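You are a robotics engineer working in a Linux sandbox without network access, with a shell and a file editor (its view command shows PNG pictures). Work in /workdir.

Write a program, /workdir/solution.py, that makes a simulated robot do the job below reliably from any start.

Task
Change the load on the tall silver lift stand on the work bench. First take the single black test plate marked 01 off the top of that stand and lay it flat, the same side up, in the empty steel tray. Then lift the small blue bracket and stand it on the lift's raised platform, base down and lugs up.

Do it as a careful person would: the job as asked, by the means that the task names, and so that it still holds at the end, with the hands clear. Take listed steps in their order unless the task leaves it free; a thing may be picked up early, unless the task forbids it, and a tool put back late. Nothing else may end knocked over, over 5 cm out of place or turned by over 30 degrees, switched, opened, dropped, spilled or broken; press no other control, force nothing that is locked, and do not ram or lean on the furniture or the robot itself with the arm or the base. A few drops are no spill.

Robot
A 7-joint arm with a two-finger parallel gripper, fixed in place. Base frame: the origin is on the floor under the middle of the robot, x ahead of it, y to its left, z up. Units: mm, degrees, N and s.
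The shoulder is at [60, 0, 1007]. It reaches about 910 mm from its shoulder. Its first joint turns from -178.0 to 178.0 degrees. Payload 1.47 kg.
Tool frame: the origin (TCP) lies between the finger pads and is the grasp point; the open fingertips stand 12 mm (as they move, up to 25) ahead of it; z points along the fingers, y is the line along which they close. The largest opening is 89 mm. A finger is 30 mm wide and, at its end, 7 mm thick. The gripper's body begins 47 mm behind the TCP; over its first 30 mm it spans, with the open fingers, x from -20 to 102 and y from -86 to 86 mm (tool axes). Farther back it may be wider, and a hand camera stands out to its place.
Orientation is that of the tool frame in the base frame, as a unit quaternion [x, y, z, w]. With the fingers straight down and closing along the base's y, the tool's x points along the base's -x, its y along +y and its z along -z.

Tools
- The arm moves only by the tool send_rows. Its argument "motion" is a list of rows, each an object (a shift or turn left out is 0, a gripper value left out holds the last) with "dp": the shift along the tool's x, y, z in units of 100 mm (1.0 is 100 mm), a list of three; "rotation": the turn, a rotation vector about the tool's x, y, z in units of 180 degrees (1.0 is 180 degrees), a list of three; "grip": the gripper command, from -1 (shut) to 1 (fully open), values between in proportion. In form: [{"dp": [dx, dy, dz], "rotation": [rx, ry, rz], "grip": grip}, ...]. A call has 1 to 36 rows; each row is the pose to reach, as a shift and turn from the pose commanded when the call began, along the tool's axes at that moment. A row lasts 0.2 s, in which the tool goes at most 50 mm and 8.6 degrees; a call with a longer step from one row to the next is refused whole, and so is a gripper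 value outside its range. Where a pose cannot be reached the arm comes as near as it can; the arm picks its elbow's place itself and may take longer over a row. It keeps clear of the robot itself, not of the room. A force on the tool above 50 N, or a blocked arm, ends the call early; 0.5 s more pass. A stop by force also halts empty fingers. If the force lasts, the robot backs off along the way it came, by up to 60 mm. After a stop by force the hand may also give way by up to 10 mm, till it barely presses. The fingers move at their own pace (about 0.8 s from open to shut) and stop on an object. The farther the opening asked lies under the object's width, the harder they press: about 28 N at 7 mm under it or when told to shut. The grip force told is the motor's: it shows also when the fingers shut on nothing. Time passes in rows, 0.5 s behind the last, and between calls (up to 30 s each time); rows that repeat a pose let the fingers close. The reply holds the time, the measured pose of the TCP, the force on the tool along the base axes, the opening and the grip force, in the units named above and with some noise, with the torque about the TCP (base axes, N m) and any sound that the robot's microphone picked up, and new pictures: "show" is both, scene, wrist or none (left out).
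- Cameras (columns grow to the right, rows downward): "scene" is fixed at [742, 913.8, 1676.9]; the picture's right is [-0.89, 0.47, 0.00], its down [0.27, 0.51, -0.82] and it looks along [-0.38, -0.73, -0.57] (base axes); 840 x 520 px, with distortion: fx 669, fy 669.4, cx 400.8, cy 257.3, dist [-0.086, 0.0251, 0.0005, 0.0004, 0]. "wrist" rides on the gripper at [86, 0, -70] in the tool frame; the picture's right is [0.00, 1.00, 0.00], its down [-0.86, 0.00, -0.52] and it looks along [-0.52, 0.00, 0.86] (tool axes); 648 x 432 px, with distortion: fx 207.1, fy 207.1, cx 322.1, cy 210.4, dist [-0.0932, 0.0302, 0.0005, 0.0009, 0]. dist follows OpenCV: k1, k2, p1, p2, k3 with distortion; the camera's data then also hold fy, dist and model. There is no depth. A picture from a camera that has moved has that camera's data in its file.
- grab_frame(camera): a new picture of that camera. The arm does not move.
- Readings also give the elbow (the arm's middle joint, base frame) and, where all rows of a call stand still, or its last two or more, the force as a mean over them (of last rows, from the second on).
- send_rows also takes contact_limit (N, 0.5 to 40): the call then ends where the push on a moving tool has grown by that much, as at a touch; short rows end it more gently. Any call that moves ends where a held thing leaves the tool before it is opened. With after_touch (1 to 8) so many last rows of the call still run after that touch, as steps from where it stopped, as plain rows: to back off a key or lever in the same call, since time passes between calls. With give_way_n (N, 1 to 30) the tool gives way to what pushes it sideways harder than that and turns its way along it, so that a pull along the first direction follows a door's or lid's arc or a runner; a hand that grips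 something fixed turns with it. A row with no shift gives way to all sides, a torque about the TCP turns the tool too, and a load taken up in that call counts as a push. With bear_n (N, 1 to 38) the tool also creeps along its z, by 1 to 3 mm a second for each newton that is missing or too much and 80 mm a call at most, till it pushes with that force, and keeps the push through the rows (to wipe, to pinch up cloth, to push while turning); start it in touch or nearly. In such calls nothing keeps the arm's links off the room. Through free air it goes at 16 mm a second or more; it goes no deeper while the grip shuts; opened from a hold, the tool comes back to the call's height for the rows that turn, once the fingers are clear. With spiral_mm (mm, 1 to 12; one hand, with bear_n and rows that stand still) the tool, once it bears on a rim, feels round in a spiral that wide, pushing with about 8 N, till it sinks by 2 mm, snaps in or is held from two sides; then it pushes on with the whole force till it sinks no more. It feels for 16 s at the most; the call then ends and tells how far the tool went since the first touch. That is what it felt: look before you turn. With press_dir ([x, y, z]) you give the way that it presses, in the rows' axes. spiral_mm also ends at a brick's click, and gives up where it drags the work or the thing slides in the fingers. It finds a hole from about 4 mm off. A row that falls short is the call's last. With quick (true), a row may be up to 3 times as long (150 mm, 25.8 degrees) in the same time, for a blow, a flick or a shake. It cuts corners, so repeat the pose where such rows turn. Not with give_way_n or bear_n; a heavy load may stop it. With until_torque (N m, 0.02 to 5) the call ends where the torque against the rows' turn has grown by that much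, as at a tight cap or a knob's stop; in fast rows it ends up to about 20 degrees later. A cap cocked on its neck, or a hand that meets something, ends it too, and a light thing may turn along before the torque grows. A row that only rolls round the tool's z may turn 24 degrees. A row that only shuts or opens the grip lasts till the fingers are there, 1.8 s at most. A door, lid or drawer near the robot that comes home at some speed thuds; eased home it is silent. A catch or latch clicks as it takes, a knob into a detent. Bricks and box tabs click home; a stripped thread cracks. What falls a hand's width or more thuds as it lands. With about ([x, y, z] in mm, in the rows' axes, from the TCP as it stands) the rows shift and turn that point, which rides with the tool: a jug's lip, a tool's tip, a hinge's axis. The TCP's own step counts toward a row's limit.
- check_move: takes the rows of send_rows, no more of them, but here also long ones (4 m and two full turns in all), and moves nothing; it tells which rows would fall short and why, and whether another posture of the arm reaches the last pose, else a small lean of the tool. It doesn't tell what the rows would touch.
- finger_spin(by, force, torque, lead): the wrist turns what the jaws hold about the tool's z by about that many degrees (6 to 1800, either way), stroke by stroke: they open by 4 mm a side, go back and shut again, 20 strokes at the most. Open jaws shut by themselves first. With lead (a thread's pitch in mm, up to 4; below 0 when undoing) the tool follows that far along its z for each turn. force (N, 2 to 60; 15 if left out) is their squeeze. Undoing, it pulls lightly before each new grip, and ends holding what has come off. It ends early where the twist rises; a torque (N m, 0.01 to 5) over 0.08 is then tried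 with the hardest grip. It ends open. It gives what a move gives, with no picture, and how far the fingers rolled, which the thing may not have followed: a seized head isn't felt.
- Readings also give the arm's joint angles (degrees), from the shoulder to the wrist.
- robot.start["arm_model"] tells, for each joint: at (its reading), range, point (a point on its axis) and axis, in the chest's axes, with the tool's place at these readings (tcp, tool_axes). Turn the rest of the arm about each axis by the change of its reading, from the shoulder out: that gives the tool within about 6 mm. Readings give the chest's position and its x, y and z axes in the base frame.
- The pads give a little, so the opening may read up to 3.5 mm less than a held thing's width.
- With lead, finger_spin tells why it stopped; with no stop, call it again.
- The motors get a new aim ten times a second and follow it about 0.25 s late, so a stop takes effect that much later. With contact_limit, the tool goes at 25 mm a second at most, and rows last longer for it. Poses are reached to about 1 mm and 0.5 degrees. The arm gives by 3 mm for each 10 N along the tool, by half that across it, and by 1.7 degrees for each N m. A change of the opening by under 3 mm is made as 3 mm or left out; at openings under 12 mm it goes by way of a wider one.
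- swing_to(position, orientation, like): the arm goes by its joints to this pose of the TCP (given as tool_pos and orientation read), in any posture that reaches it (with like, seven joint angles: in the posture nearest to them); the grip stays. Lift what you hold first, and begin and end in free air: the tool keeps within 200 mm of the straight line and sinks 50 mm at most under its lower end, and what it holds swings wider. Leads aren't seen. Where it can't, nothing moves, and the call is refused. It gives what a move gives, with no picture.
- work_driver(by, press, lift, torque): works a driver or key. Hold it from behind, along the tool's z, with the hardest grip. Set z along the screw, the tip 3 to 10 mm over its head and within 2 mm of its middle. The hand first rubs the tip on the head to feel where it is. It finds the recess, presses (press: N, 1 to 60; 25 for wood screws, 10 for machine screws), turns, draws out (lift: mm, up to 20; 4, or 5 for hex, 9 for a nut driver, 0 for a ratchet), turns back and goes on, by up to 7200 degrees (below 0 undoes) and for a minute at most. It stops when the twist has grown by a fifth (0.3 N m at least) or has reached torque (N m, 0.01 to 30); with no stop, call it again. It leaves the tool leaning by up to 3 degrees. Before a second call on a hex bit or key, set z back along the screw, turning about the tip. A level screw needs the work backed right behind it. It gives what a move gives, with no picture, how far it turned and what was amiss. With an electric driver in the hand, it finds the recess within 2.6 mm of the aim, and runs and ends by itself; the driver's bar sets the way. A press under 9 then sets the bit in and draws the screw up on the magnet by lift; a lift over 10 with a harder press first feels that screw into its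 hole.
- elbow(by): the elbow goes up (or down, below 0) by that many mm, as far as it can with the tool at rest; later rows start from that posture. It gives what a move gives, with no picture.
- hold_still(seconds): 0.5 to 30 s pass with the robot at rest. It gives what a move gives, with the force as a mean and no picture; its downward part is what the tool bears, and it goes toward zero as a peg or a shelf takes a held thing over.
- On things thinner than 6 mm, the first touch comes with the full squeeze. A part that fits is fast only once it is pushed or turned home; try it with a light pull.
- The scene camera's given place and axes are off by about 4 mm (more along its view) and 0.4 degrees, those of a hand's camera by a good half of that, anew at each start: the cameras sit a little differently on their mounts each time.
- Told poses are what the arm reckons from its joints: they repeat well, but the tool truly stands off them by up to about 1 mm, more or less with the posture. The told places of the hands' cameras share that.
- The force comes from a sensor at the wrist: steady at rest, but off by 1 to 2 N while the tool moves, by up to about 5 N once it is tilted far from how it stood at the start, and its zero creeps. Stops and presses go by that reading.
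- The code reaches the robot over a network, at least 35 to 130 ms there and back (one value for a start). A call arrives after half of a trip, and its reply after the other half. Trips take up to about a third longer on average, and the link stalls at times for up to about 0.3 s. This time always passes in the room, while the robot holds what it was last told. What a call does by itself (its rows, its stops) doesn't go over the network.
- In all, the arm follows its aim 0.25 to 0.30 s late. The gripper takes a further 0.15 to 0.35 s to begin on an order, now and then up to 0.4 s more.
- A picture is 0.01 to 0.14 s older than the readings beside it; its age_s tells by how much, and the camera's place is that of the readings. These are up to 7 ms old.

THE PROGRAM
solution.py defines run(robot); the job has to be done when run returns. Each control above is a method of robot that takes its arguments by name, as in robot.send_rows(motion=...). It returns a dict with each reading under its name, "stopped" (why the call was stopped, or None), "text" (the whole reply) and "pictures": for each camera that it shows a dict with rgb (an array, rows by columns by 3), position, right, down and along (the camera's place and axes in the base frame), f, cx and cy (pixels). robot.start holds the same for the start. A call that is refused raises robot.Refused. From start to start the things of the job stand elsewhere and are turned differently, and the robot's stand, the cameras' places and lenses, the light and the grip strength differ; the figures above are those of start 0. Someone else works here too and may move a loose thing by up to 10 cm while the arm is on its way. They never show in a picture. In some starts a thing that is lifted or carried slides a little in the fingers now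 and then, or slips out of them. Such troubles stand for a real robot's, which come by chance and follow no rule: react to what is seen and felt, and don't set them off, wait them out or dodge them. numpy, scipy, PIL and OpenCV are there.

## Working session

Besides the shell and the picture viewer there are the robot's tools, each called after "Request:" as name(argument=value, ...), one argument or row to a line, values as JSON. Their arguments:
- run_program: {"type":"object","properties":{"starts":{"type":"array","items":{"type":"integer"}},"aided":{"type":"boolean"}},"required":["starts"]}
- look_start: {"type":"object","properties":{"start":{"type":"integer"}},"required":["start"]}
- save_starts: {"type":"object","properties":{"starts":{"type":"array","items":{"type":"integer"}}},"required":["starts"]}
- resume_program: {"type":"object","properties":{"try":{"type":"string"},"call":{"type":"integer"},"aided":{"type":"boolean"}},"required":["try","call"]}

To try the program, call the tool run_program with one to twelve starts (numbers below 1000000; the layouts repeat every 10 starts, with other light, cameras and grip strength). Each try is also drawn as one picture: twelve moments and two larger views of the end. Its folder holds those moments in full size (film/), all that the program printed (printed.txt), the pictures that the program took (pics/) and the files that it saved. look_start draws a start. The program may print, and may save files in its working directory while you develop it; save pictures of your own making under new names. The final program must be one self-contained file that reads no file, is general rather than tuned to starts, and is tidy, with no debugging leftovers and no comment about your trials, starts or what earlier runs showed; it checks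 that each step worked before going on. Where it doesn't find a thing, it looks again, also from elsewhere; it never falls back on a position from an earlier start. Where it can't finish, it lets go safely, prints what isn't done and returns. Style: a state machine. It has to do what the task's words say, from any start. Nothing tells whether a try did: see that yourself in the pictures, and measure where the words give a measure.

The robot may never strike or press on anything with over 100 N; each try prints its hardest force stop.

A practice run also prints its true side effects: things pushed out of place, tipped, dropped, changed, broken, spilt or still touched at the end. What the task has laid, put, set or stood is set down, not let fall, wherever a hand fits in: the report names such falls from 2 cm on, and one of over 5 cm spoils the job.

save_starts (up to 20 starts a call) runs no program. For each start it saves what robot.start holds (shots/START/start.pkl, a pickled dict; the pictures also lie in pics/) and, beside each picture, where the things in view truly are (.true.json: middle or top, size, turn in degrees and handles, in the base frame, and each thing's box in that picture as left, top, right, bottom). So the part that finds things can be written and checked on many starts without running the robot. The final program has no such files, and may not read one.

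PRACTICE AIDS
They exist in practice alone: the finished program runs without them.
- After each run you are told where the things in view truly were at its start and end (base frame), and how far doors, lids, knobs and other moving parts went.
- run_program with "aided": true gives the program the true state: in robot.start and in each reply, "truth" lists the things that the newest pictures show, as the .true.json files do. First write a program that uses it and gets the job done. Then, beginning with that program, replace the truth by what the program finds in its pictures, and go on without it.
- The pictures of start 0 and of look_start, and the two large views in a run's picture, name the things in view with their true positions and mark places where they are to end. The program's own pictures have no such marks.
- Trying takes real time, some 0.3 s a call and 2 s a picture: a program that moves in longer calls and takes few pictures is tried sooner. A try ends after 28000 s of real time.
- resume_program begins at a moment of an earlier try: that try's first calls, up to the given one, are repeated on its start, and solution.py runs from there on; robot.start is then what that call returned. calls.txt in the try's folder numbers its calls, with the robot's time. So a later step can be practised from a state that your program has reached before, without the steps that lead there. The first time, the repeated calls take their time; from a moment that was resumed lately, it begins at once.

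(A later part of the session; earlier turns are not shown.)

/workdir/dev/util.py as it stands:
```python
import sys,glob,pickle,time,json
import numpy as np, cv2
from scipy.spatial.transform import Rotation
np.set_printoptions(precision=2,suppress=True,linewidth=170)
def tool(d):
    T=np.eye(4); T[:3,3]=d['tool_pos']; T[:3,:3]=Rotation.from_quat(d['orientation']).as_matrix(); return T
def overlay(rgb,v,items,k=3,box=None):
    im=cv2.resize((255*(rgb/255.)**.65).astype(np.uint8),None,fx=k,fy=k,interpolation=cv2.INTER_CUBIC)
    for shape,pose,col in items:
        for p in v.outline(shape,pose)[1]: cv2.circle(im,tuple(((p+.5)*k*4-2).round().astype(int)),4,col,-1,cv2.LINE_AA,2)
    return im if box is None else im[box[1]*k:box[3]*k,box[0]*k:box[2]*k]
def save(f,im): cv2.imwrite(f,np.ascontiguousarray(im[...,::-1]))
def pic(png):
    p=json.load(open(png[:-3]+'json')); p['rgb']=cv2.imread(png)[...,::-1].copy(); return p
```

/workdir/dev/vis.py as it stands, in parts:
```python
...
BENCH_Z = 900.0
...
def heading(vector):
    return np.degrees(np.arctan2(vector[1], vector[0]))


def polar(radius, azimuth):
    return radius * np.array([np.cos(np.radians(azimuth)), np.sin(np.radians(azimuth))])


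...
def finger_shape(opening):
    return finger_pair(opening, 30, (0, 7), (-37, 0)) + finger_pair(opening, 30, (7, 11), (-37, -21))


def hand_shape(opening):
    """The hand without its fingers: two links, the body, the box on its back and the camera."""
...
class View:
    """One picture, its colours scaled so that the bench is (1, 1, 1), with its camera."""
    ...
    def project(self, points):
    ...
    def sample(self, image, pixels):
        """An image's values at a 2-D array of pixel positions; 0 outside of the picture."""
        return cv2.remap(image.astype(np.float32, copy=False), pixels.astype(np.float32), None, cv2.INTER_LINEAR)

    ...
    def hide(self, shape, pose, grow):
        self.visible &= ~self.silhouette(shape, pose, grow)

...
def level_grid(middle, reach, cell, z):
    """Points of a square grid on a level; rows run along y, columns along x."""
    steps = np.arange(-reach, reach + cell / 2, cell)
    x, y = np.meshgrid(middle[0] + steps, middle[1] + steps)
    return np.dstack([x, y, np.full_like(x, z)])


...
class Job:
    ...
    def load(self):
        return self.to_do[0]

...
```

```bash
cd /workdir && grep -v '^\s*$' runs/008_start5/printed.txt | cut -c1-190 | grep -v "    view\|>> refit" | sed -n 1,150p
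```

```text
>> survey
    send_ n=29 t=6.7 p=[325.8, 243.0, 1370.1] F=[-0.4, -0.2, -0.7] w=88.8 J=[8, -37, 16, 95, 17, 81, -8] L=['slides'] 
    send_ n=7 t=9.1 p=[409.0, 89.5, 1369.7] F=[-0.6, -0.2, -0.5] w=88.8 J=[3, -34, 3, 95, 12, 80, -14] L=['slides'] 
<< survey cpu 5.0 the test plate [ 561.9  480.  1215.2] yaw 47.1 slope 0.0 TRUE [561.0, 478.0, 1216.0] -43.0 tilt 0 [1213.0, 1218.0]
SURVEY: the test plate or the tray is not to be seen
>> survey
    send_ n=2 t=14.9 p=[415.4, 55.7, 1370.2] F=[-0.5, 0.1, -0.7] w=88.8 J=[5, -32, -4, 94, 14, 82, -23] L=['slides'] 
    send_ n=9 t=17.5 p=[321.1, 248.5, 1369.3] F=[-0.3, -0.3, -1.1] w=88.8 J=[10, -37, 14, 95, 20, 81, -15] L=['slides'] 
<< survey cpu 4.7 the test plate [ 561.7  479.8 1215.2] yaw 47.6 slope 0.0 TRUE [561.0, 478.0, 1216.0] -43.0 tilt 0 [1213.0, 1218.0]
   tray [330.1 384.4 900. ] yaw 47.1 slope 0.0  TRUE [330.0, 381.0, 903.0] -133.0 tilt None None lift [ 561.7  479.8 1212.7] yaw 47.6 slope 0.0 offs [[2.03, -0.72, -1.61], [2.31, -1.03, -1.7
>> pick
   PLAN pick az 48 tilt 40 width 80.0 at [-1.   0.   6.9] cost 1.48 J [41. -7.  0. 93.  5. 54. -7.]
    send_ n=10 t=25.9 p=[476.5, 387.1, 1263.3] F=[-0.2, -0.4, -1.1] w=88.8 J=[8, -8, 30, 93, 11, 55, -11] L=['slides'] 
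    send_ n=2 t=27.3 p=[476.4, 386.7, 1263.9] F=[-0.3, -0.4, -0.8] w=86.1 J=[8, -8, 30, 93, 11, 55, -12] L=['slides'] 
<< refit_load cpu 0.1 the test plate [ 561.7  479.8 1215.2] yaw 47.6 slope 0.0 TRUE [561.0, 478.0, 1216.0] -43.0 tilt 0 [1213.0, 1218.0]
<< pick cpu 1.3 the test plate [ 561.7  479.8 1215.2] yaw 47.6 slope 0.0 TRUE [561.0, 478.0, 1216.0] -43.0 tilt 0 [1213.0, 1218.0]
PICK: the test plate is not where it was
>> inspect
<< inspect cpu 0.0 the test plate [ 561.7  479.8 1215.2] yaw 47.6 slope 0.0 TRUE [561.0, 478.0, 1216.0] -43.0 tilt 0 [1213.0, 1218.0]
>> survey
    send_ n=10 t=30.1 p=[320.0, 248.1, 1370.2] F=[-0.1, -0.2, -0.8] w=86.1 J=[11, -36, 13, 95, 20, 82, -15] L=['slides'] 
    send_ n=2 t=31.1 p=[320.2, 248.2, 1370.0] F=[-0.4, -0.2, -0.9] w=88.8 J=[11, -36, 13, 95, 20, 82, -15] L=['slides'] 
    send_ n=9 t=34.6 p=[130.4, 353.3, 1370.3] F=[-0.1, -0.4, -0.9] w=88.8 J=[73, -33, 8, 94, -8, 81, 18] L=['slides'] 
<< survey cpu 4.6 the test plate [ 561.2  478.7 1215.8] yaw 47.2 slope 0.0 TRUE [561.0, 478.0, 1216.0] -43.0 tilt 0 [1213.0, 1218.0]
   tray [330.2 383.3 900. ] yaw 47.1 slope 0.0  TRUE [330.0, 381.0, 903.0] -133.0 tilt None None lift [ 561.2  478.7 1213.3] yaw 47.2 slope 0.0 offs [[2.03, -0.72, -1.61], [2.31, -1.03, -1.7
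>> pick
   PLAN pick az 47 tilt 35 width 80.0 at [-2.   0.   6.7] cost 1.66 J [42. -4.  0. 86.  4. 62. -6.]
    send_ n=15 t=43.8 p=[475.3, 384.6, 1264.3] F=[-0.1, -0.1, -0.8] w=88.8 J=[64, -4, -21, 87, 2, 62, -5] L=['slides'] 
    send_ n=2 t=44.8 p=[475.4, 384.6, 1263.5] F=[-0.3, -0.1, -0.9] w=86.1 J=[64, -4, -21, 87, 2, 62, -5] L=['slides'] 
<< refit_load cpu 0.1 the test plate [ 561.4  478.5 1214.5] yaw 46.6 slope 0.0 TRUE [561.0, 478.0, 1216.0] -43.0 tilt 0 [1213.0, 1218.0]
    send_ n=8 t=47.1 p=[560.1, 477.3, 1253.8] F=[-0.2, -0.5, -0.5] w=86.1 J=[54, 28, -20, 46, 14, 72, -8] L=['slides'] 
<< refit_load cpu 0.1 the test plate [ 560.9  478.1 1214.6] yaw 46.9 slope 0.0 TRUE [561.0, 478.0, 1216.0] -43.0 tilt 0 [1213.0, 1218.0]
    send_ n=1 t=48.0 p=[559.4, 476.3, 1252.5] F=[-0.2, -0.2, -0.8] w=86.1 J=[54, 27, -20, 49, 15, 71, -8] L=['slides'] 
    send_ n=1 t=48.7 p=[559.6, 476.4, 1254.0] F=[-0.2, -0.3, -0.9] w=86.1 J=[54, 28, -20, 47, 15, 72, -9] L=['slides'] 
    send_ n=4 t=50.1 p=[559.6, 476.7, 1238.9] F=[-0.2, -0.3, -0.7] w=86.1 J=[56, 25, -20, 54, 14, 68, -9] L=['slides'] 
    send_ n=9 t=52.4 p=[559.4, 477.3, 1221.4] F=[-0.3, -0.3, -0.7] w=86.1 J=[57, 23, -20, 61, 13, 63, -9] L=['slides'] 
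    send_ n=1 t=53.2 p=[559.7, 476.0, 1221.4] F=[-0.2, -0.3, -0.6] w=86.1 J=[57, 22, -20, 61, 13, 63, -9] L=['slides'] 
    send_ n=1 t=54.0 p=[559.6, 477.0, 1221.1] F=[-0.1, -0.2, -0.5] w=86.1 J=[57, 22, -20, 61, 12, 63, -9] L=['slides'] 
    send_ n=2 t=55.8 p=[559.2, 476.7, 1222.4] F=[-0.2, -0.3, 1.7] w=80.0 J=[57, 22, -20, 61, 13, 63, -9] L=['slides'] 
    send_ n=7 t=57.8 p=[559.9, 477.3, 1251.7] F=[-0.2, -0.3, -1.1] w=80.0 J=[53, 28, -19, 47, 14, 72, -8] L=['slides'] 
    send_ n=8 t=59.9 p=[474.0, 385.4, 1263.6] F=[-0.3, -0.4, -1.1] w=80.0 J=[66, -4, -22, 87, 1, 62, -4] L=['slides'] 
<< pick cpu 1.3 the test plate [ 560.9  478.1 1214.6] yaw 46.9 slope 0.0 TRUE [476.0, 387.0, 1257.0] -43.0 tilt 1 [1254.0, 1260.0]
>> place
   PLAN place final True [328.9 381.9 924.7] az 47 tilt 35 cost 0.35 J [ 56. -27.   1. 135.  -8.  38.  14.]
    send_ n=13 t=63.2 p=[329.1, 381.6, 989.3] F=[-0.3, -0.4, -1.2] w=80.0 J=[61, -20, -6, 148, -20, 18, 24] L=['slides'] 
<< refit_destination cpu 0.1 the test plate [ 560.9  478.1 1214.6] yaw 46.9 slope 0.0 TRUE [331.0, 383.0, 983.0] -43.0 tilt 1 [980.0, 986.0]
   tray [329.4 380.4 900. ] yaw 47.1 slope 0.0  TRUE [330.0, 381.0, 903.0] -133.0 tilt None None lift [ 560.9  478.1 1212.1] yaw 46.9 slope 0.0 offs [[2.03, -0.72, -1.61], [2.31, -1.03, -1.7
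    send_ n=1 t=64.1 p=[328.3, 379.2, 989.4] F=[-0.3, -0.3, -1.2] w=80.0 J=[61, -21, -6, 148, -20, 18, 24] L=['slides'] 
    send_ n=12 t=67.0 p=[328.3, 379.3, 944.6] F=[-0.3, -0.3, -1.0] w=80.0 J=[55, -15, -2, 152, -26, 9, 30] L=['slides'] 
    send_ n=24 t=71.6 p=[327.8, 379.4, 925.2] F=[-0.2, -0.2, -0.4] w=80.0 J=[52, -12, 0, 152, -28, 6, 32] L=['slides'] stopped in row 20: the force on the tool changed b
    send_ n=2 t=72.9 p=[327.7, 379.4, 925.1] F=[-0.2, -0.2, -0.6] w=86.1 J=[52, -12, 0, 153, -28, 6, 32] L=['slides'] 
    send_ n=11 t=75.7 p=[328.7, 378.8, 989.4] F=[-0.2, -0.2, -0.9] w=86.1 J=[60, -21, -5, 148, -19, 19, 23] L=['slides'] 
<< place cpu 0.2 the test plate [329.1 380.8 905.6] yaw 47.1 slope 0.1 TRUE [329.0, 381.0, 906.0] -43.0 tilt 0 [904.0, 909.0]
>> check
<< check cpu 0.1 the test plate [328.9 380.5 905.6] yaw 47.0 slope 0.1 TRUE [329.0, 381.0, 906.0] -43.0 tilt 0 [904.0, 909.0]
>> inspect
    send_ n=14 t=79.3 p=[478.8, 71.9, 1020.4] F=[-0.5, -0.3, -0.4] w=86.1 J=[33, -35, -24, 152, -28, 28, 20] L=['slides'] 
    send_ n=2 t=80.3 p=[478.9, 72.3, 1020.2] F=[-0.5, -0.3, -0.5] w=88.8 J=[33, -35, -23, 152, -28, 28, 21] L=['slides'] 
    send_ n=7 t=82.6 p=[545.9, 84.9, 1027.0] F=[0.2, 0.1, 0.1] w=88.8 J=[43, 3, -34, 104, 2, 74, -1] L=['slides'] 
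<< inspect cpu 0.9 the blue bracket [532.   77.4 900. ] yaw 163.8 slope 0.0 TRUE [532.0, 77.0, 919.0] -17.0 tilt 0 [900.0, 938.0]
>> pick
   PLAN pick az -16 tilt 40 width 28 at [ 5.7 -0.  31.6] cost 1.86 J [ 14. -25.   2. 133. -30.  41.  49.]
    send_ n=10 t=86.7 p=[526.4, 79.0, 996.0] F=[-0.8, 0.3, -0.4] w=88.8 J=[31, -19, -17, 143, -55, 29, 72] L=['slides'] 
    send_ n=2 t=88.6 p=[526.2, 79.1, 996.8] F=[-0.3, -0.1, -0.2] w=54.0 J=[31, -20, -17, 143, -54, 29, 72] L=['slides'] 
<< refit_load cpu 0.1 the blue bracket [532.   77.4 900. ] yaw 163.8 slope 0.0 TRUE [529.0, 168.0, 919.0] -34.0 tilt 0 [900.0, 938.0]
<< pick cpu 1.0 the blue bracket [532.   77.4 900. ] yaw 163.8 slope 0.0 TRUE [529.0, 168.0, 919.0] -34.0 tilt 0 [900.0, 938.0]
PICK: the blue bracket is not where it was
>> inspect
    send_ n=6 t=90.7 p=[488.5, 70.8, 1002.6] F=[-0.5, -0.2, -0.4] w=54.0 J=[42, -34, -34, 151, -40, 28, 29] L=['slides'] 
    send_ n=2 t=92.2 p=[488.6, 70.9, 1002.7] F=[-0.4, -0.2, -0.3] w=88.8 J=[42, -34, -34, 151, -40, 28, 29] L=['slides'] 
    send_ n=7 t=94.7 p=[554.7, 81.4, 1009.7] F=[0.3, 0.0, 0.2] w=88.8 J=[59, 7, -52, 104, 6, 71, -4] L=['slides'] 
<< inspect cpu 0.9 the blue bracket [528.2 168.3 900. ] yaw 146.8 slope 0.0 TRUE [529.0, 168.0, 919.0] -34.0 tilt 0 [900.0, 938.0]
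>> pick
   PLAN pick az -33 tilt 45 width 28 at [ 6.9 -0.  31.1] cost 2.11 J [ 34. -12.   3. 119. -47.  64.  88.]
    send_ n=13 t=99.4 p=[522.4, 172.4, 996.8] F=[-0.3, 0.0, 0.2] w=88.8 J=[63, -8, -27, 129, -58, 55, 104] L=['slides'] 
    send_ n=2 t=101.0 p=[522.2, 172.0, 996.1] F=[-0.4, 0.2, 0.1] w=54.0 J=[63, -7, -27, 129, -58, 55, 104] L=['slides'] 
<< refit_load cpu 0.1 the blue bracket [528.5 167.7 900. ] yaw 146.8 slope 0.0 TRUE [529.0, 168.0, 919.0] -34.0 tilt 0 [900.0, 938.0]
    send_ n=1 t=101.9 p=[522.2, 172.1, 996.0] F=[-0.5, 0.3, 0.0] w=54.0 J=[63, -7, -27, 129, -58, 55, 104] L=['slides'] 
    send_ n=1 t=102.6 p=[523.5, 171.0, 996.2] F=[-0.4, 0.2, 0.0] w=54.0 J=[63, -7, -27, 129, -58, 55, 104] L=['slides'] 
    send_ n=12 t=105.6 p=[523.1, 171.4, 950.9] F=[-0.5, 0.2, -0.1] w=54.0 J=[62, -3, -27, 132, -61, 50, 109] L=['slides'] 
    send_ n=10 t=108.1 p=[522.1, 171.0, 931.3] F=[-0.6, 0.0, 0.1] w=54.0 J=[61, -1, -27, 133, -64, 47, 113] L=['slides'] 
    send_ n=1 t=108.9 p=[523.2, 172.1, 931.1] F=[-0.4, 0.0, -0.1] w=54.0 J=[61, 0, -27, 133, -63, 48, 112] L=['slides'] 
    send_ n=1 t=109.6 p=[523.3, 171.5, 931.2] F=[-0.5, 0.1, -0.1] w=54.0 J=[61, 0, -27, 133, -63, 47, 112] L=['slides'] 
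    send_ n=2 t=111.4 p=[523.3, 171.6, 931.2] F=[-0.1, 0.0, 0.0] w=27.9 J=[61, 0, -27, 133, -63, 47, 112] L=['slides'] 
    send_ n=13 t=114.5 p=[522.5, 170.5, 995.7] F=[-0.4, 0.3, -0.8] w=27.9 J=[61, -7, -25, 130, -58, 55, 104] L=['slides'] 
<< pick cpu 1.1 the blue bracket [528.5 167.7 900. ] yaw 146.8 slope 0.0 TRUE [529.0, 167.0, 983.0] -33.0 tilt 0 [965.0, 1002.0]
>> place
   PLAN place final True [ 556.2  473.1 1243.8] az 47 tilt 45 cost 0.61 J [ 42. -11.   0.  97.   5.  49.  -7.]
    send_ n=16 t=118.4 p=[470.2, 381.3, 1286.6] F=[-0.5, -0.4, -1.5] w=27.9 J=[99, -18, -46, 97, -18, 50, 8] L=['slides'] 
<< refit_destination cpu 0.1 the blue bracket [528.5 167.7 900. ] yaw 146.8 slope 0.0 TRUE [475.0, 387.0, 1275.0] 47.0 tilt 1 [1255.0, 1294.0]
   tray [329.6 380.3 900. ] yaw 46.9 slope 0.0  TRUE [330.0, 381.0, 903.0] -133.0 tilt None None lift [ 562.   479.7 1212.1] yaw 45.0 slope 0.0 offs [[2.03, -0.72, -1.61], [2.31, -1.03, -1.7
    send_ n=11 t=121.5 p=[556.6, 475.1, 1275.5] F=[0.1, -0.4, -1.0] w=27.9 J=[82, 23, -55, 65, 29, 57, -15] L=['slides'] 
    send_ n=3 t=122.6 p=[557.6, 474.9, 1263.5] F=[-0.5, -0.4, -1.5] w=27.9 J=[83, 22, -55, 69, 29, 54, -15] L=['slides'] 
    send_ n=24 t=128.0 p=[557.1, 474.3, 1236.6] F=[-0.1, 0.3, 1.0] w=27.9 J=[88, 20, -57, 76, 28, 49, -16] L=['slides'] 
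<< place cpu 0.2 the blue bracket [528.5 167.7 900. ] yaw 146.8 slope 0.0 TRUE [562.0, 479.0, 1225.0] 45.0 tilt 0 [1206.0, 1244.0]
PLACE: nothing bears the blue bracket there
>> place
   PLAN place final True [ 557.1  474.8 1243.8] az 45 tilt 45 cost 2.31 J [ 61. -11. -15.  96.  -3.  49.   0.]
    send_ n=3 t=129.2 p=[556.9, 475.2, 1275.0] F=[-0.1, -0.3, -1.8] w=27.9 J=[83, 23, -56, 67, 30, 56, -15] L=['slides'] 
    send_ n=8 t=131.3 p=[468.6, 385.6, 1286.3] F=[-0.5, -0.7, -1.7] w=27.9 J=[105, -18, -50, 96, -23, 52, 12] L=['slides'] 
<< refit_destination cpu 0.1 the blue bracket [528.5 167.7 900. ] yaw 146.8 slope 0.0 TRUE [474.0, 391.0, 1274.0] 45.0 tilt 0 [1255.0, 1293.0]
   tray [329.6 380.3 900. ] yaw 46.9 slope 0.0  TRUE [330.0, 381.0, 903.0] -133.0 tilt None None lift [ 559.7  477.4 1212.1] yaw 44.7 slope 0.0 offs [[2.03, -0.72, -1.61], [2.31, -1.03, -1.7
    send_ n=10 t=134.1 p=[555.7, 472.9, 1274.4] F=[-0.5, -0.3, -1.6] w=27.9 J=[85, 24, -60, 66, 32, 57, -16] L=['slides'] 
    send_ n=3 t=135.2 p=[554.6, 472.3, 1264.5] F=[-0.2, -0.3, -1.4] w=27.9 J=[87, 22, -60, 70, 31, 54, -16] L=['slides'] 
    send_ n=24 t=140.6 p=[554.3, 472.3, 1236.3] F=[-0.7, -0.1, -0.4] w=27.9 J=[92, 22, -63, 77, 31, 49, -17] L=['slides'] 
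<< place cpu 0.2 the blue bracket [528.5 167.7 900. ] yaw 146.8 slope 0.0 TRUE [560.0, 477.0, 1224.0] 44.0 tilt 0 [1205.0, 1243.0]
PLACE: nothing bears the blue bracket there
>> place
   PLAN place final True [ 554.8  472.5 1243.8] az 45 tilt 45 cost 4.33 J [ 61. -12. -15.  97.  -4.  49.   1.]
    send_ n=3 t=141.8 p=[555.0, 472.8, 1274.4] F=[-0.5, -0.4, -1.9] w=27.9 J=[86, 24, -60, 67, 32, 57, -16] L=['slides'] 
    send_ n=8 t=144.0 p=[465.6, 384.8, 1286.0] F=[-0.4, -0.2, -1.6] w=27.9 J=[109, -21, -52, 96, -28, 53, 16] L=['slides'] 
<< refit_destination cpu 0.1 the blue bracket [528.5 167.7 900. ] yaw 146.8 slope 0.0 TRUE [471.0, 390.0, 1274.0] 44.0 tilt 0 [1255.0, 1293.0]
   tray [329.6 380.3 900. ] yaw 46.9 slope 0.0  TRUE [330.0, 381.0, 903.0] -133.0 tilt None None lift [ 559.4  477.4 1212.1] yaw 44.4 slope 0.0 offs [[2.03, -0.72, -1.61], [2.31, -1.03, -1.7
    send_ n=10 t=146.7 p=[554.5, 472.7, 1276.2] F=[-0.3, -0.5, -1.8] w=27.9 J=[87, 25, -63, 66, 34, 57, -17] L=['slides'] 
    send_ n=4 t=148.1 p=[554.5, 472.0, 1263.9] F=[-0.4, -0.3, -1.5] w=27.9 J=[89, 24, -64, 70, 33, 55, -16] L=['slides'] 
    send_ n=24 t=153.4 p=[554.9, 472.8, 1236.6] F=[-0.2, 0.0, 0.7] w=27.9 J=[93, 22, -64, 77, 32, 49, -18] L=['slides'] 
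<< place cpu 0.2 the blue bracket [528.5 167.7 900. ] yaw 146.8 slope 0.0 TRUE [560.0, 478.0, 1224.0] 44.0 tilt 0 [1205.0, 1243.0]
PLACE: nothing bears the blue bracket there
>> place
   PLAN place final True [ 554.4  472.6 1243.8] az 44 tilt 45 cost 6.34 J [ 61. -12. -15.  97.  -4.  49.   2.]
    send_ n=3 t=154.6 p=[553.5, 473.5, 1273.9] F=[-0.5, -0.2, -1.5] w=27.9 J=[87, 24, -62, 67, 33, 56, -16] L=['slides'] 
    send_ n=8 t=156.8 p=[465.2, 384.0, 1286.5] F=[-0.3, -0.6, -1.6] w=27.9 J=[108, -20, -51, 96, -26, 53, 16] L=['slides'] 
    send_ n=1 t=157.6 p=[465.3, 385.5, 1285.2] F=[-0.4, -0.4, -1.6] w=27.9 J=[108, -20, -51, 96, -26, 53, 16] L=['slides'] 
<< refit_destination cpu 0.1 the blue bracket [528.5 167.7 900. ] yaw 146.8 slope 0.0 TRUE [470.0, 390.0, 1273.0] 44.0 tilt 0 [1254.0, 1292.0]
   tray [329.6 380.3 900. ] yaw 46.9 slope 0.0  TRUE [330.0, 381.0, 903.0] -133.0 tilt None None lift [ 559.1  477.4 1212.1] yaw 44.2 slope 0.0 offs [[2.03, -0.72, -1.61], [2.31, -1.03, -1.7
    send_ n=10 t=160.3 p=[555.1, 472.4, 1275.8] F=[0.0, -0.6, -1.7] w=27.9 J=[87, 24, -63, 67, 33, 57, -16] L=['slides'] 
    send_ n=4 t=161.6 p=[553.8, 472.5, 1264.1] F=[-0.4, -0.5, -1.5] w=27.9 J=[89, 23, -63, 70, 32, 55, -16] L=['slides'] 
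    send_ n=24 t=167.0 p=[554.9, 472.4, 1236.5] F=[-0.2, -0.1, -0.4] w=27.9 J=[93, 22, -65, 77, 33, 50, -17] L=['slides'] 
<< place cpu 0.2 the blue bracket [528.5 167.7 900. ] yaw 146.8 slope 0.0 TRUE [560.0, 477.0, 1224.0] 44.0 tilt 0 [1205.0, 1243.0]
PLACE: nothing bears the blue bracket there
>> place
   PLAN place final True [ 554.2  472.6 1243.8] az 44 tilt 45 cost 8.34 J [ 61. -12. -15.  97.  -5.  49.   3.]
    send_ n=3 t=168.2 p=[553.2, 473.2, 1275.0] F=[-0.2, -0.5, -1.8] w=27.9 J=[87, 24, -63, 67, 33, 57, -16] L=['slides'] 
    send_ n=8 t=170.3 p=[465.4, 384.4, 1284.6] F=[-0.3, -0.4, -1.4] w=27.9 J=[109, -21, -51, 97, -28, 53, 17] L=['slides'] 
    send_ n=1 t=171.1 p=[464.4, 385.4, 1286.1] F=[-0.3, -0.5, -1.4] w=27.9 J=[109, -21, -51, 96, -28, 53, 17] L=['slides'] 
<< refit_destination cpu 0.1 the blue bracket [528.5 167.7 900. ] yaw 146.8 slope 0.0 TRUE [469.0, 390.0, 1274.0] 44.0 tilt 0 [1255.0, 1293.0]
   tray [329.6 380.3 900. ] yaw 46.9 slope 0.0  TRUE [330.0, 381.0, 903.0] -133.0 tilt None None lift [ 559.4  477.3 1212.1] yaw 44.7 slope 0.0 offs [[2.03, -0.72, -1.61], [2.31, -1.03, -1.7
    send_ n=10 t=174.0 p=[554.3, 472.8, 1275.7] F=[-0.4, -0.7, -1.6] w=27.9 J=[87, 25, -64, 66, 34, 58, -16] L=['slides'] 
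    send_ n=3 t=175.1 p=[554.7, 472.9, 1263.8] F=[-0.4, -0.3, -1.9] w=27.9 J=[89, 24, -64, 70, 34, 55, -18] L=['slides'] 
    send_ n=24 t=180.5 p=[554.2, 471.4, 1236.4] F=[0.0, -0.4, 0.2] w=27.9 J=[93, 22, -64, 78, 32, 49, -18] L=['slides'] 
<< place cpu 0.2 the blue bracket [528.5 167.7 900. ] yaw 146.8 slope 0.0 TRUE [559.0, 476.0, 1224.0] 45.0 tilt 0 [1205.0, 1243.0]
PLACE: nothing bears the blue bracket there
>> place
   PLAN place final True [ 554.5  472.5 1243.8] az 45 tilt 45 cost 10.34 J [ 61. -12. -15.  97.  -4.  49.   1.]
    send_ n=3 t=181.8 p=[555.0, 473.2, 1274.5] F=[-0.3, -0.7, -1.6] w=27.9 J=[86, 25, -62, 66, 33, 57, -16] L=['slides'] 
    send_ n=8 t=184.0 p=[465.7, 384.2, 1286.3] F=[-0.1, -0.3, -1.8] w=27.9 J=[106, -20, -50, 96, -25, 53, 14] L=['slides'] 
<< refit_destination cpu 0.1 the blue bracket [528.5 167.7 900. ] yaw 146.8 slope 0.0 TRUE [470.0, 389.0, 1274.0] 44.0 tilt 0 [1255.0, 1293.0]
   tray [329.6 380.3 900. ] yaw 46.9 slope 0.0  TRUE [330.0, 381.0, 903.0] -133.0 tilt None None lift [ 559.8  476.9 1212.1] yaw 45.0 slope 0.0 offs [[2.03, -0.72, -1.61], [2.31, -1.03, -1.7
    send_ n=10 t=186.9 p=[554.4, 472.7, 1275.6] F=[-0.2, -0.4, -1.7] w=27.9 J=[87, 24, -63, 67, 34, 57, -17] L=['slides'] 
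    send_ n=3 t=188.0 p=[555.1, 471.5, 1264.0] F=[-0.3, -0.3, -1.4] w=27.9 J=[88, 24, -63, 70, 34, 55, -18] L=['slides'] 
```

```bash
cd /workdir && cat > dev/pv.py <<'E'
"""pv.py out cols scale pkl...: montage of saved views"""
import sys,pickle,cv2,numpy as np
out=sys.argv[1]; cols=int(sys.argv[2]); sc=float(sys.argv[3]); T=[]
for f in sys.argv[4:]:
    d=pickle.load(open(f,'rb')); i=np.ascontiguousarray(d['pic']['rgb'][...,::-1]); i=cv2.resize(i,(int(648*sc),int(432*sc)),interpolation=cv2.INTER_CUBIC if sc>1 else cv2.INTER_AREA)
    cv2.putText(i,f[-22:]+' '+'/'.join(d['state']),(4,14),0,0.42,(255,0,255),1); T.append(i)
while len(T)%cols: T.append(np.zeros_like(T[0]))
cv2.imwrite(out,np.vstack([np.hstack(T[k:k+cols]) for k in range(0,len(T),cols)]))
E
ls runs/008_start4 | head; python3 dev/pv.py /tmp/m.png 3 0.85 runs/008_start4/v_00{1,2,3}.pkl runs/008_start0/v_00{1,2,7,8}.pkl runs/008_start5/v_00{1,5}.pkl
```

```text
calls.txt
film
film.png
pics
printed.txt
solution.py
v_001.pkl
v_002.pkl
v_003.pkl
v_004.pkl
```

View /tmp/m.png

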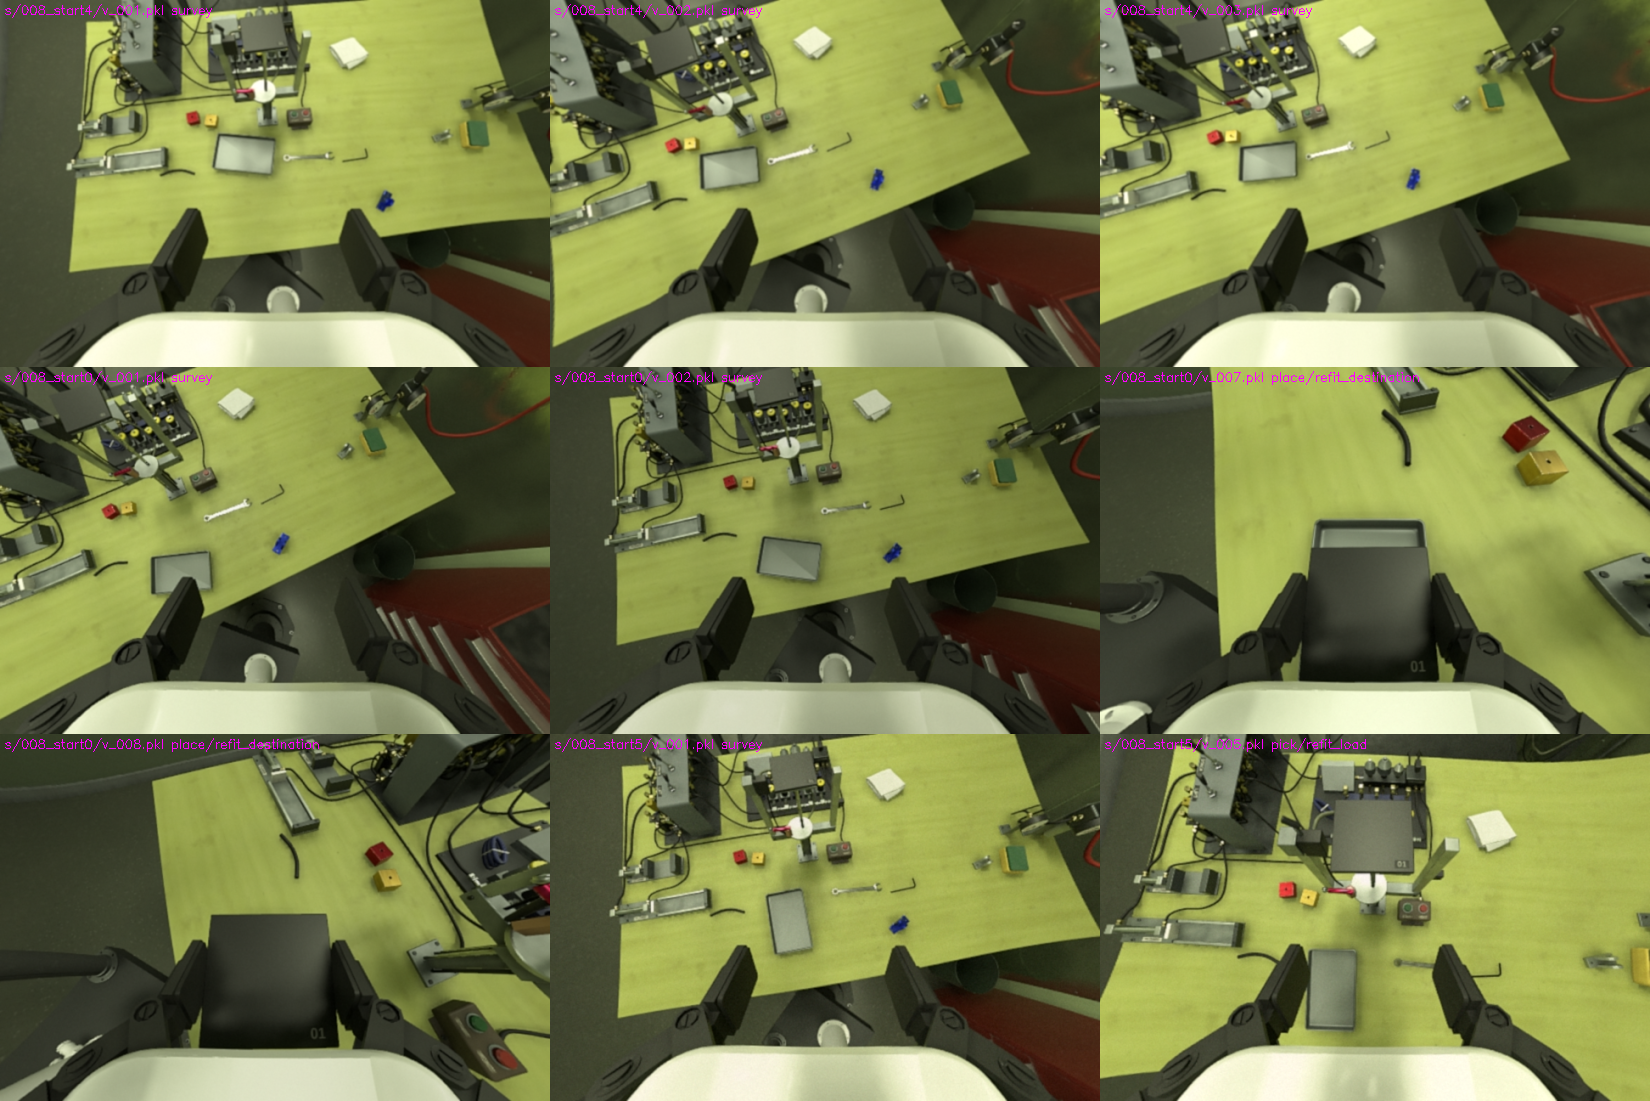

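```bash
cd /workdir && cat > /tmp/t1.py <<'E'
import sys; sys.path.insert(0,'dev')
from util import *; from vis import *
def facing(start):
    sh=np.array([60,0,1007.])
    grid=level_grid(sh,700,10,BENCH_Z)
    out=[]
    masks=[]
    for p in start['pictures'].values():
        v=View(p); masks.append(v.sample(v.bench,v.project(grid))>0.5)
    for m in (masks[0],masks[1],masks[0]|masks[1]):
        m=cv2.morphologyEx(np.uint8(m),cv2.MORPH_OPEN,np.ones((5,5),np.uint8))
        n,lab,st,_=cv2.connectedComponentsWithStats(m)
        pts=(grid-sh)[lab==1+st[1:,4].argmax()][:,:2]
        az=np.arange(-180,180); d=(pts@polar(1,az)).min(0)
        out.append((az[d.argmax()],round(d.max())))
    return out
for s in range(20):
    st=pickle.load(open(f'shots/{s}/start.pkl','rb'))
    print(s,list(st['pictures']),facing(st))
E
python3 /tmp/t1.py
```

```text
0 ['scene', 'wrist'] [(np.int64(45), 283), (np.int64(25), 143), (np.int64(31), 142)]
1 ['scene', 'wrist'] [(np.int64(45), 191), (np.int64(34), 172), (np.int64(38), 110)]
2 ['scene', 'wrist'] [(np.int64(45), 177), (np.int64(31), 141), (np.int64(36), 72)]
3 ['scene', 'wrist'] [(np.int64(40), 144), (np.int64(28), 134), (np.int64(34), 94)]
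4 ['scene', 'wrist'] [(np.int64(44), 229), (np.int64(33), 144), (np.int64(35), 115)]
5 ['scene', 'wrist'] [(np.int64(45), 212), (np.int64(33), 161), (np.int64(36), 112)]
6 ['scene', 'wrist'] [(np.int64(45), 184), (np.int64(33), 112), (np.int64(35), 76)]
7 ['scene', 'wrist'] [(np.int64(21), 193), (np.int64(30), 141), (np.int64(36), 57)]
8 ['scene', 'wrist'] [(np.int64(45), 283), (np.int64(56), 207), (np.int64(35), 141)]
9 ['scene', 'wrist'] [(np.int64(38), 115), (np.int64(28), 128), (np.int64(35), 77)]
10 ['scene', 'wrist'] [(np.int64(44), 274), (np.int64(55), 214), (np.int64(32), 135)]
11 ['scene', 'wrist'] [(np.int64(44), 179), (np.int64(34), 97), (np.int64(35), 82)]
12 ['scene', 'wrist'] [(np.int64(45), 191), (np.int64(32), 146), (np.int64(36), 90)]
13 ['scene', 'wrist'] [(np.int64(45), 184), (np.int64(31), 141), (np.int64(36), 73)]
14 ['scene', 'wrist'] [(np.int64(43), 234), (np.int64(33), 202), (np.int64(33), 191)]
15 ['scene', 'wrist'] [(np.int64(46), 227), (np.int64(26), 139), (np.int64(35), 110)]
16 ['scene', 'wrist'] [(np.int64(45), 184), (np.int64(36), 113), (np.int64(38), 96)]
17 ['scene', 'wrist'] [(np.int64(45), 177), (np.int64(32), 141), (np.int64(37), 72)]
18 ['scene', 'wrist'] [(np.int64(34), 205), (np.int64(35), 158), (np.int64(35), 158)]
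19 ['scene', 'wrist'] [(np.int64(45), 184), (np.int64(33), 124), (np.int64(36), 86)]
```

```bash
cd /workdir && sed -i 's/v=View(p); masks.append(v.sample(v.bench,v.project(grid))>0.5)/v=View(p); v.hide(finger_shape(88)+hand_shape(88)[:3],tool(start),9); masks.append(v.sample(v.bench\&v.visible,v.project(grid))>0.5)/; s/out.append((az\[d.argmax()\],round(d.max())))/out.append((int(az[d.argmax()]),round(d.max()))); ims.append(m*255)/; s/^def facing/ims=[]\ndef facing/' /tmp/t1.py && echo "cv2.imwrite('/tmp/m.png',np.vstack([np.hstack(ims[k:k+12]) for k in range(0,60,12)]))" >> /tmp/t1.py && python3 /tmp/t1.py
```

```text
0 ['scene', 'wrist'] [(45, 283), (25, 143), (31, 142)]
1 ['scene', 'wrist'] [(45, 191), (34, 172), (38, 110)]
2 ['scene', 'wrist'] [(45, 177), (31, 141), (36, 72)]
3 ['scene', 'wrist'] [(40, 144), (28, 134), (34, 94)]
4 ['scene', 'wrist'] [(44, 229), (33, 144), (35, 115)]
5 ['scene', 'wrist'] [(45, 212), (33, 161), (36, 112)]
6 ['scene', 'wrist'] [(45, 184), (33, 112), (35, 76)]
7 ['scene', 'wrist'] [(21, 193), (30, 141), (36, 57)]
8 ['scene', 'wrist'] [(45, 283), (60, 217), (52, 197)]
9 ['scene', 'wrist'] [(38, 115), (28, 128), (38, 115)]
10 ['scene', 'wrist'] [(44, 274), (56, 216), (42, 183)]
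11 ['scene', 'wrist'] [(44, 179), (34, 97), (35, 82)]
12 ['scene', 'wrist'] [(45, 191), (32, 146), (36, 90)]
13 ['scene', 'wrist'] [(45, 184), (31, 141), (36, 73)]
14 ['scene', 'wrist'] [(45, 240), (33, 202), (33, 191)]
15 ['scene', 'wrist'] [(46, 227), (26, 139), (37, 134)]
16 ['scene', 'wrist'] [(45, 184), (36, 113), (38, 96)]
17 ['scene', 'wrist'] [(45, 177), (32, 141), (37, 72)]
18 ['scene', 'wrist'] [(35, 205), (35, 158), (35, 158)]
19 ['scene', 'wrist'] [(45, 184), (33, 124), (36, 86)]
```

View /tmp/m.png

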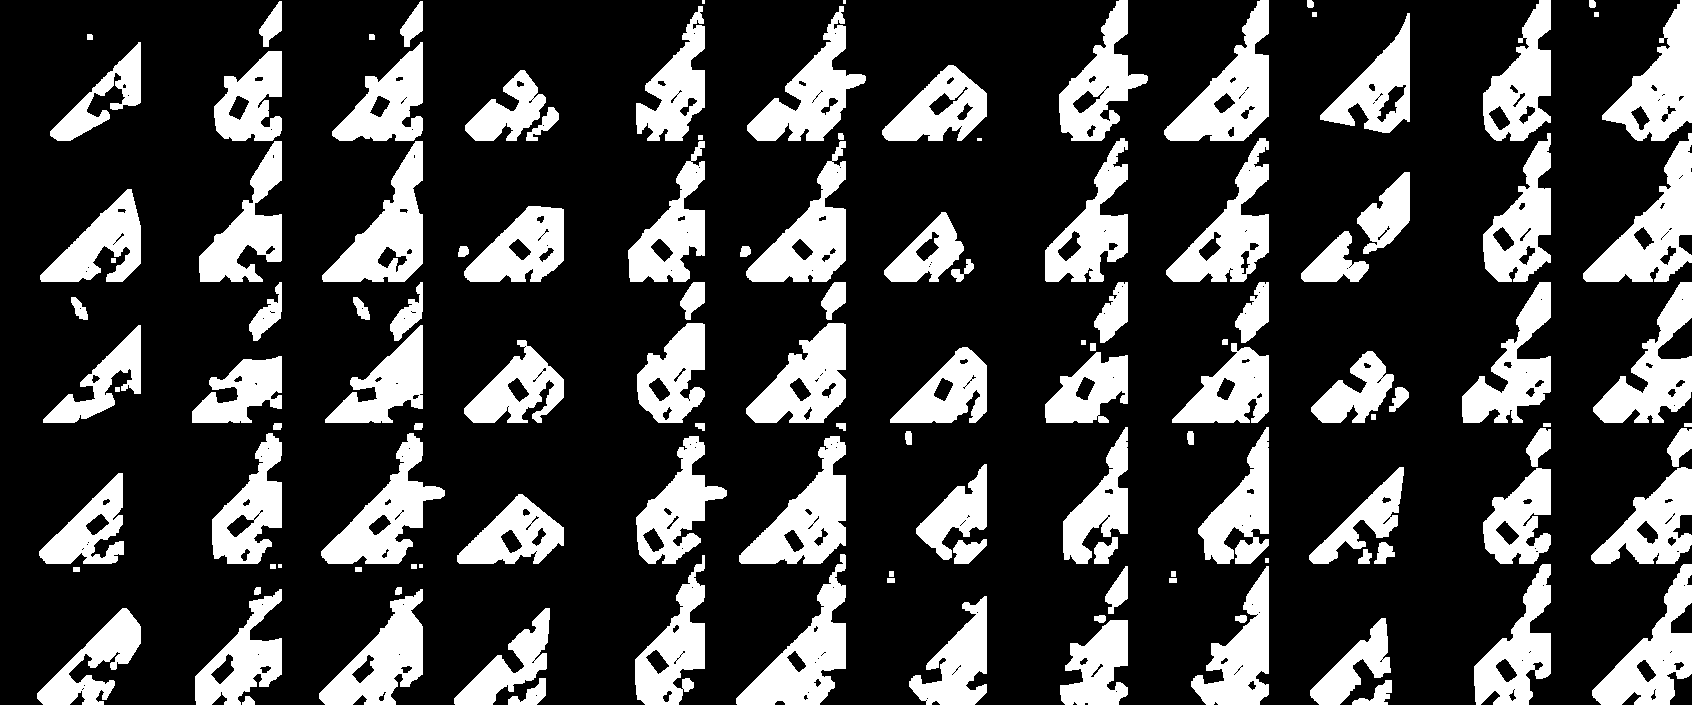

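```bash
cd /workdir && cat > /tmp/t1.py <<'E'
import sys; sys.path.insert(0,'dev')
from util import *; from vis import *
def facing(start):
    sh=np.array([60,0,1007.])
    grid=level_grid(sh,600,10,BENCH_Z); off=(grid-sh)[...,:2]; r=np.linalg.norm(off,axis=-1)
    m=np.zeros(r.shape,bool)
    for p in start['pictures'].values():
        v=View(p); v.hide(finger_shape(88)+hand_shape(88)[:3],tool(start),9); m|=v.sample(v.bench&v.visible,v.project(grid))>0.5
    m=cv2.morphologyEx(np.uint8(m&(r<600)),cv2.MORPH_OPEN,np.ones((7,7),np.uint8))>0
    return round(heading(off[m].sum(0))), round(heading((off*np.exp(-r/50)[...,None])[m].sum(0))), round(heading((off*np.exp(-r/100)[...,None])[m].sum(0)))
print([facing(pickle.load(open(f'shots/{s}/start.pkl','rb'))) for s in range(20)])
E
python3 /tmp/t1.py
```

```text
[(42, 36, 40), (43, 37, 39), (44, 44, 43), (36, 42, 42), (37, 44, 41), (46, 46, 45), (41, 42, 40), (46, 41, 44), (34, 48, 39), (42, 40, 41), (37, 51, 44), (44, 34, 38), (45, 44, 44), (44, 43, 43), (35, 43, 40), (42, 36, 40), (38, 42, 39), (44, 43, 44), (37, 39, 38), (45, 48, 46)]
```

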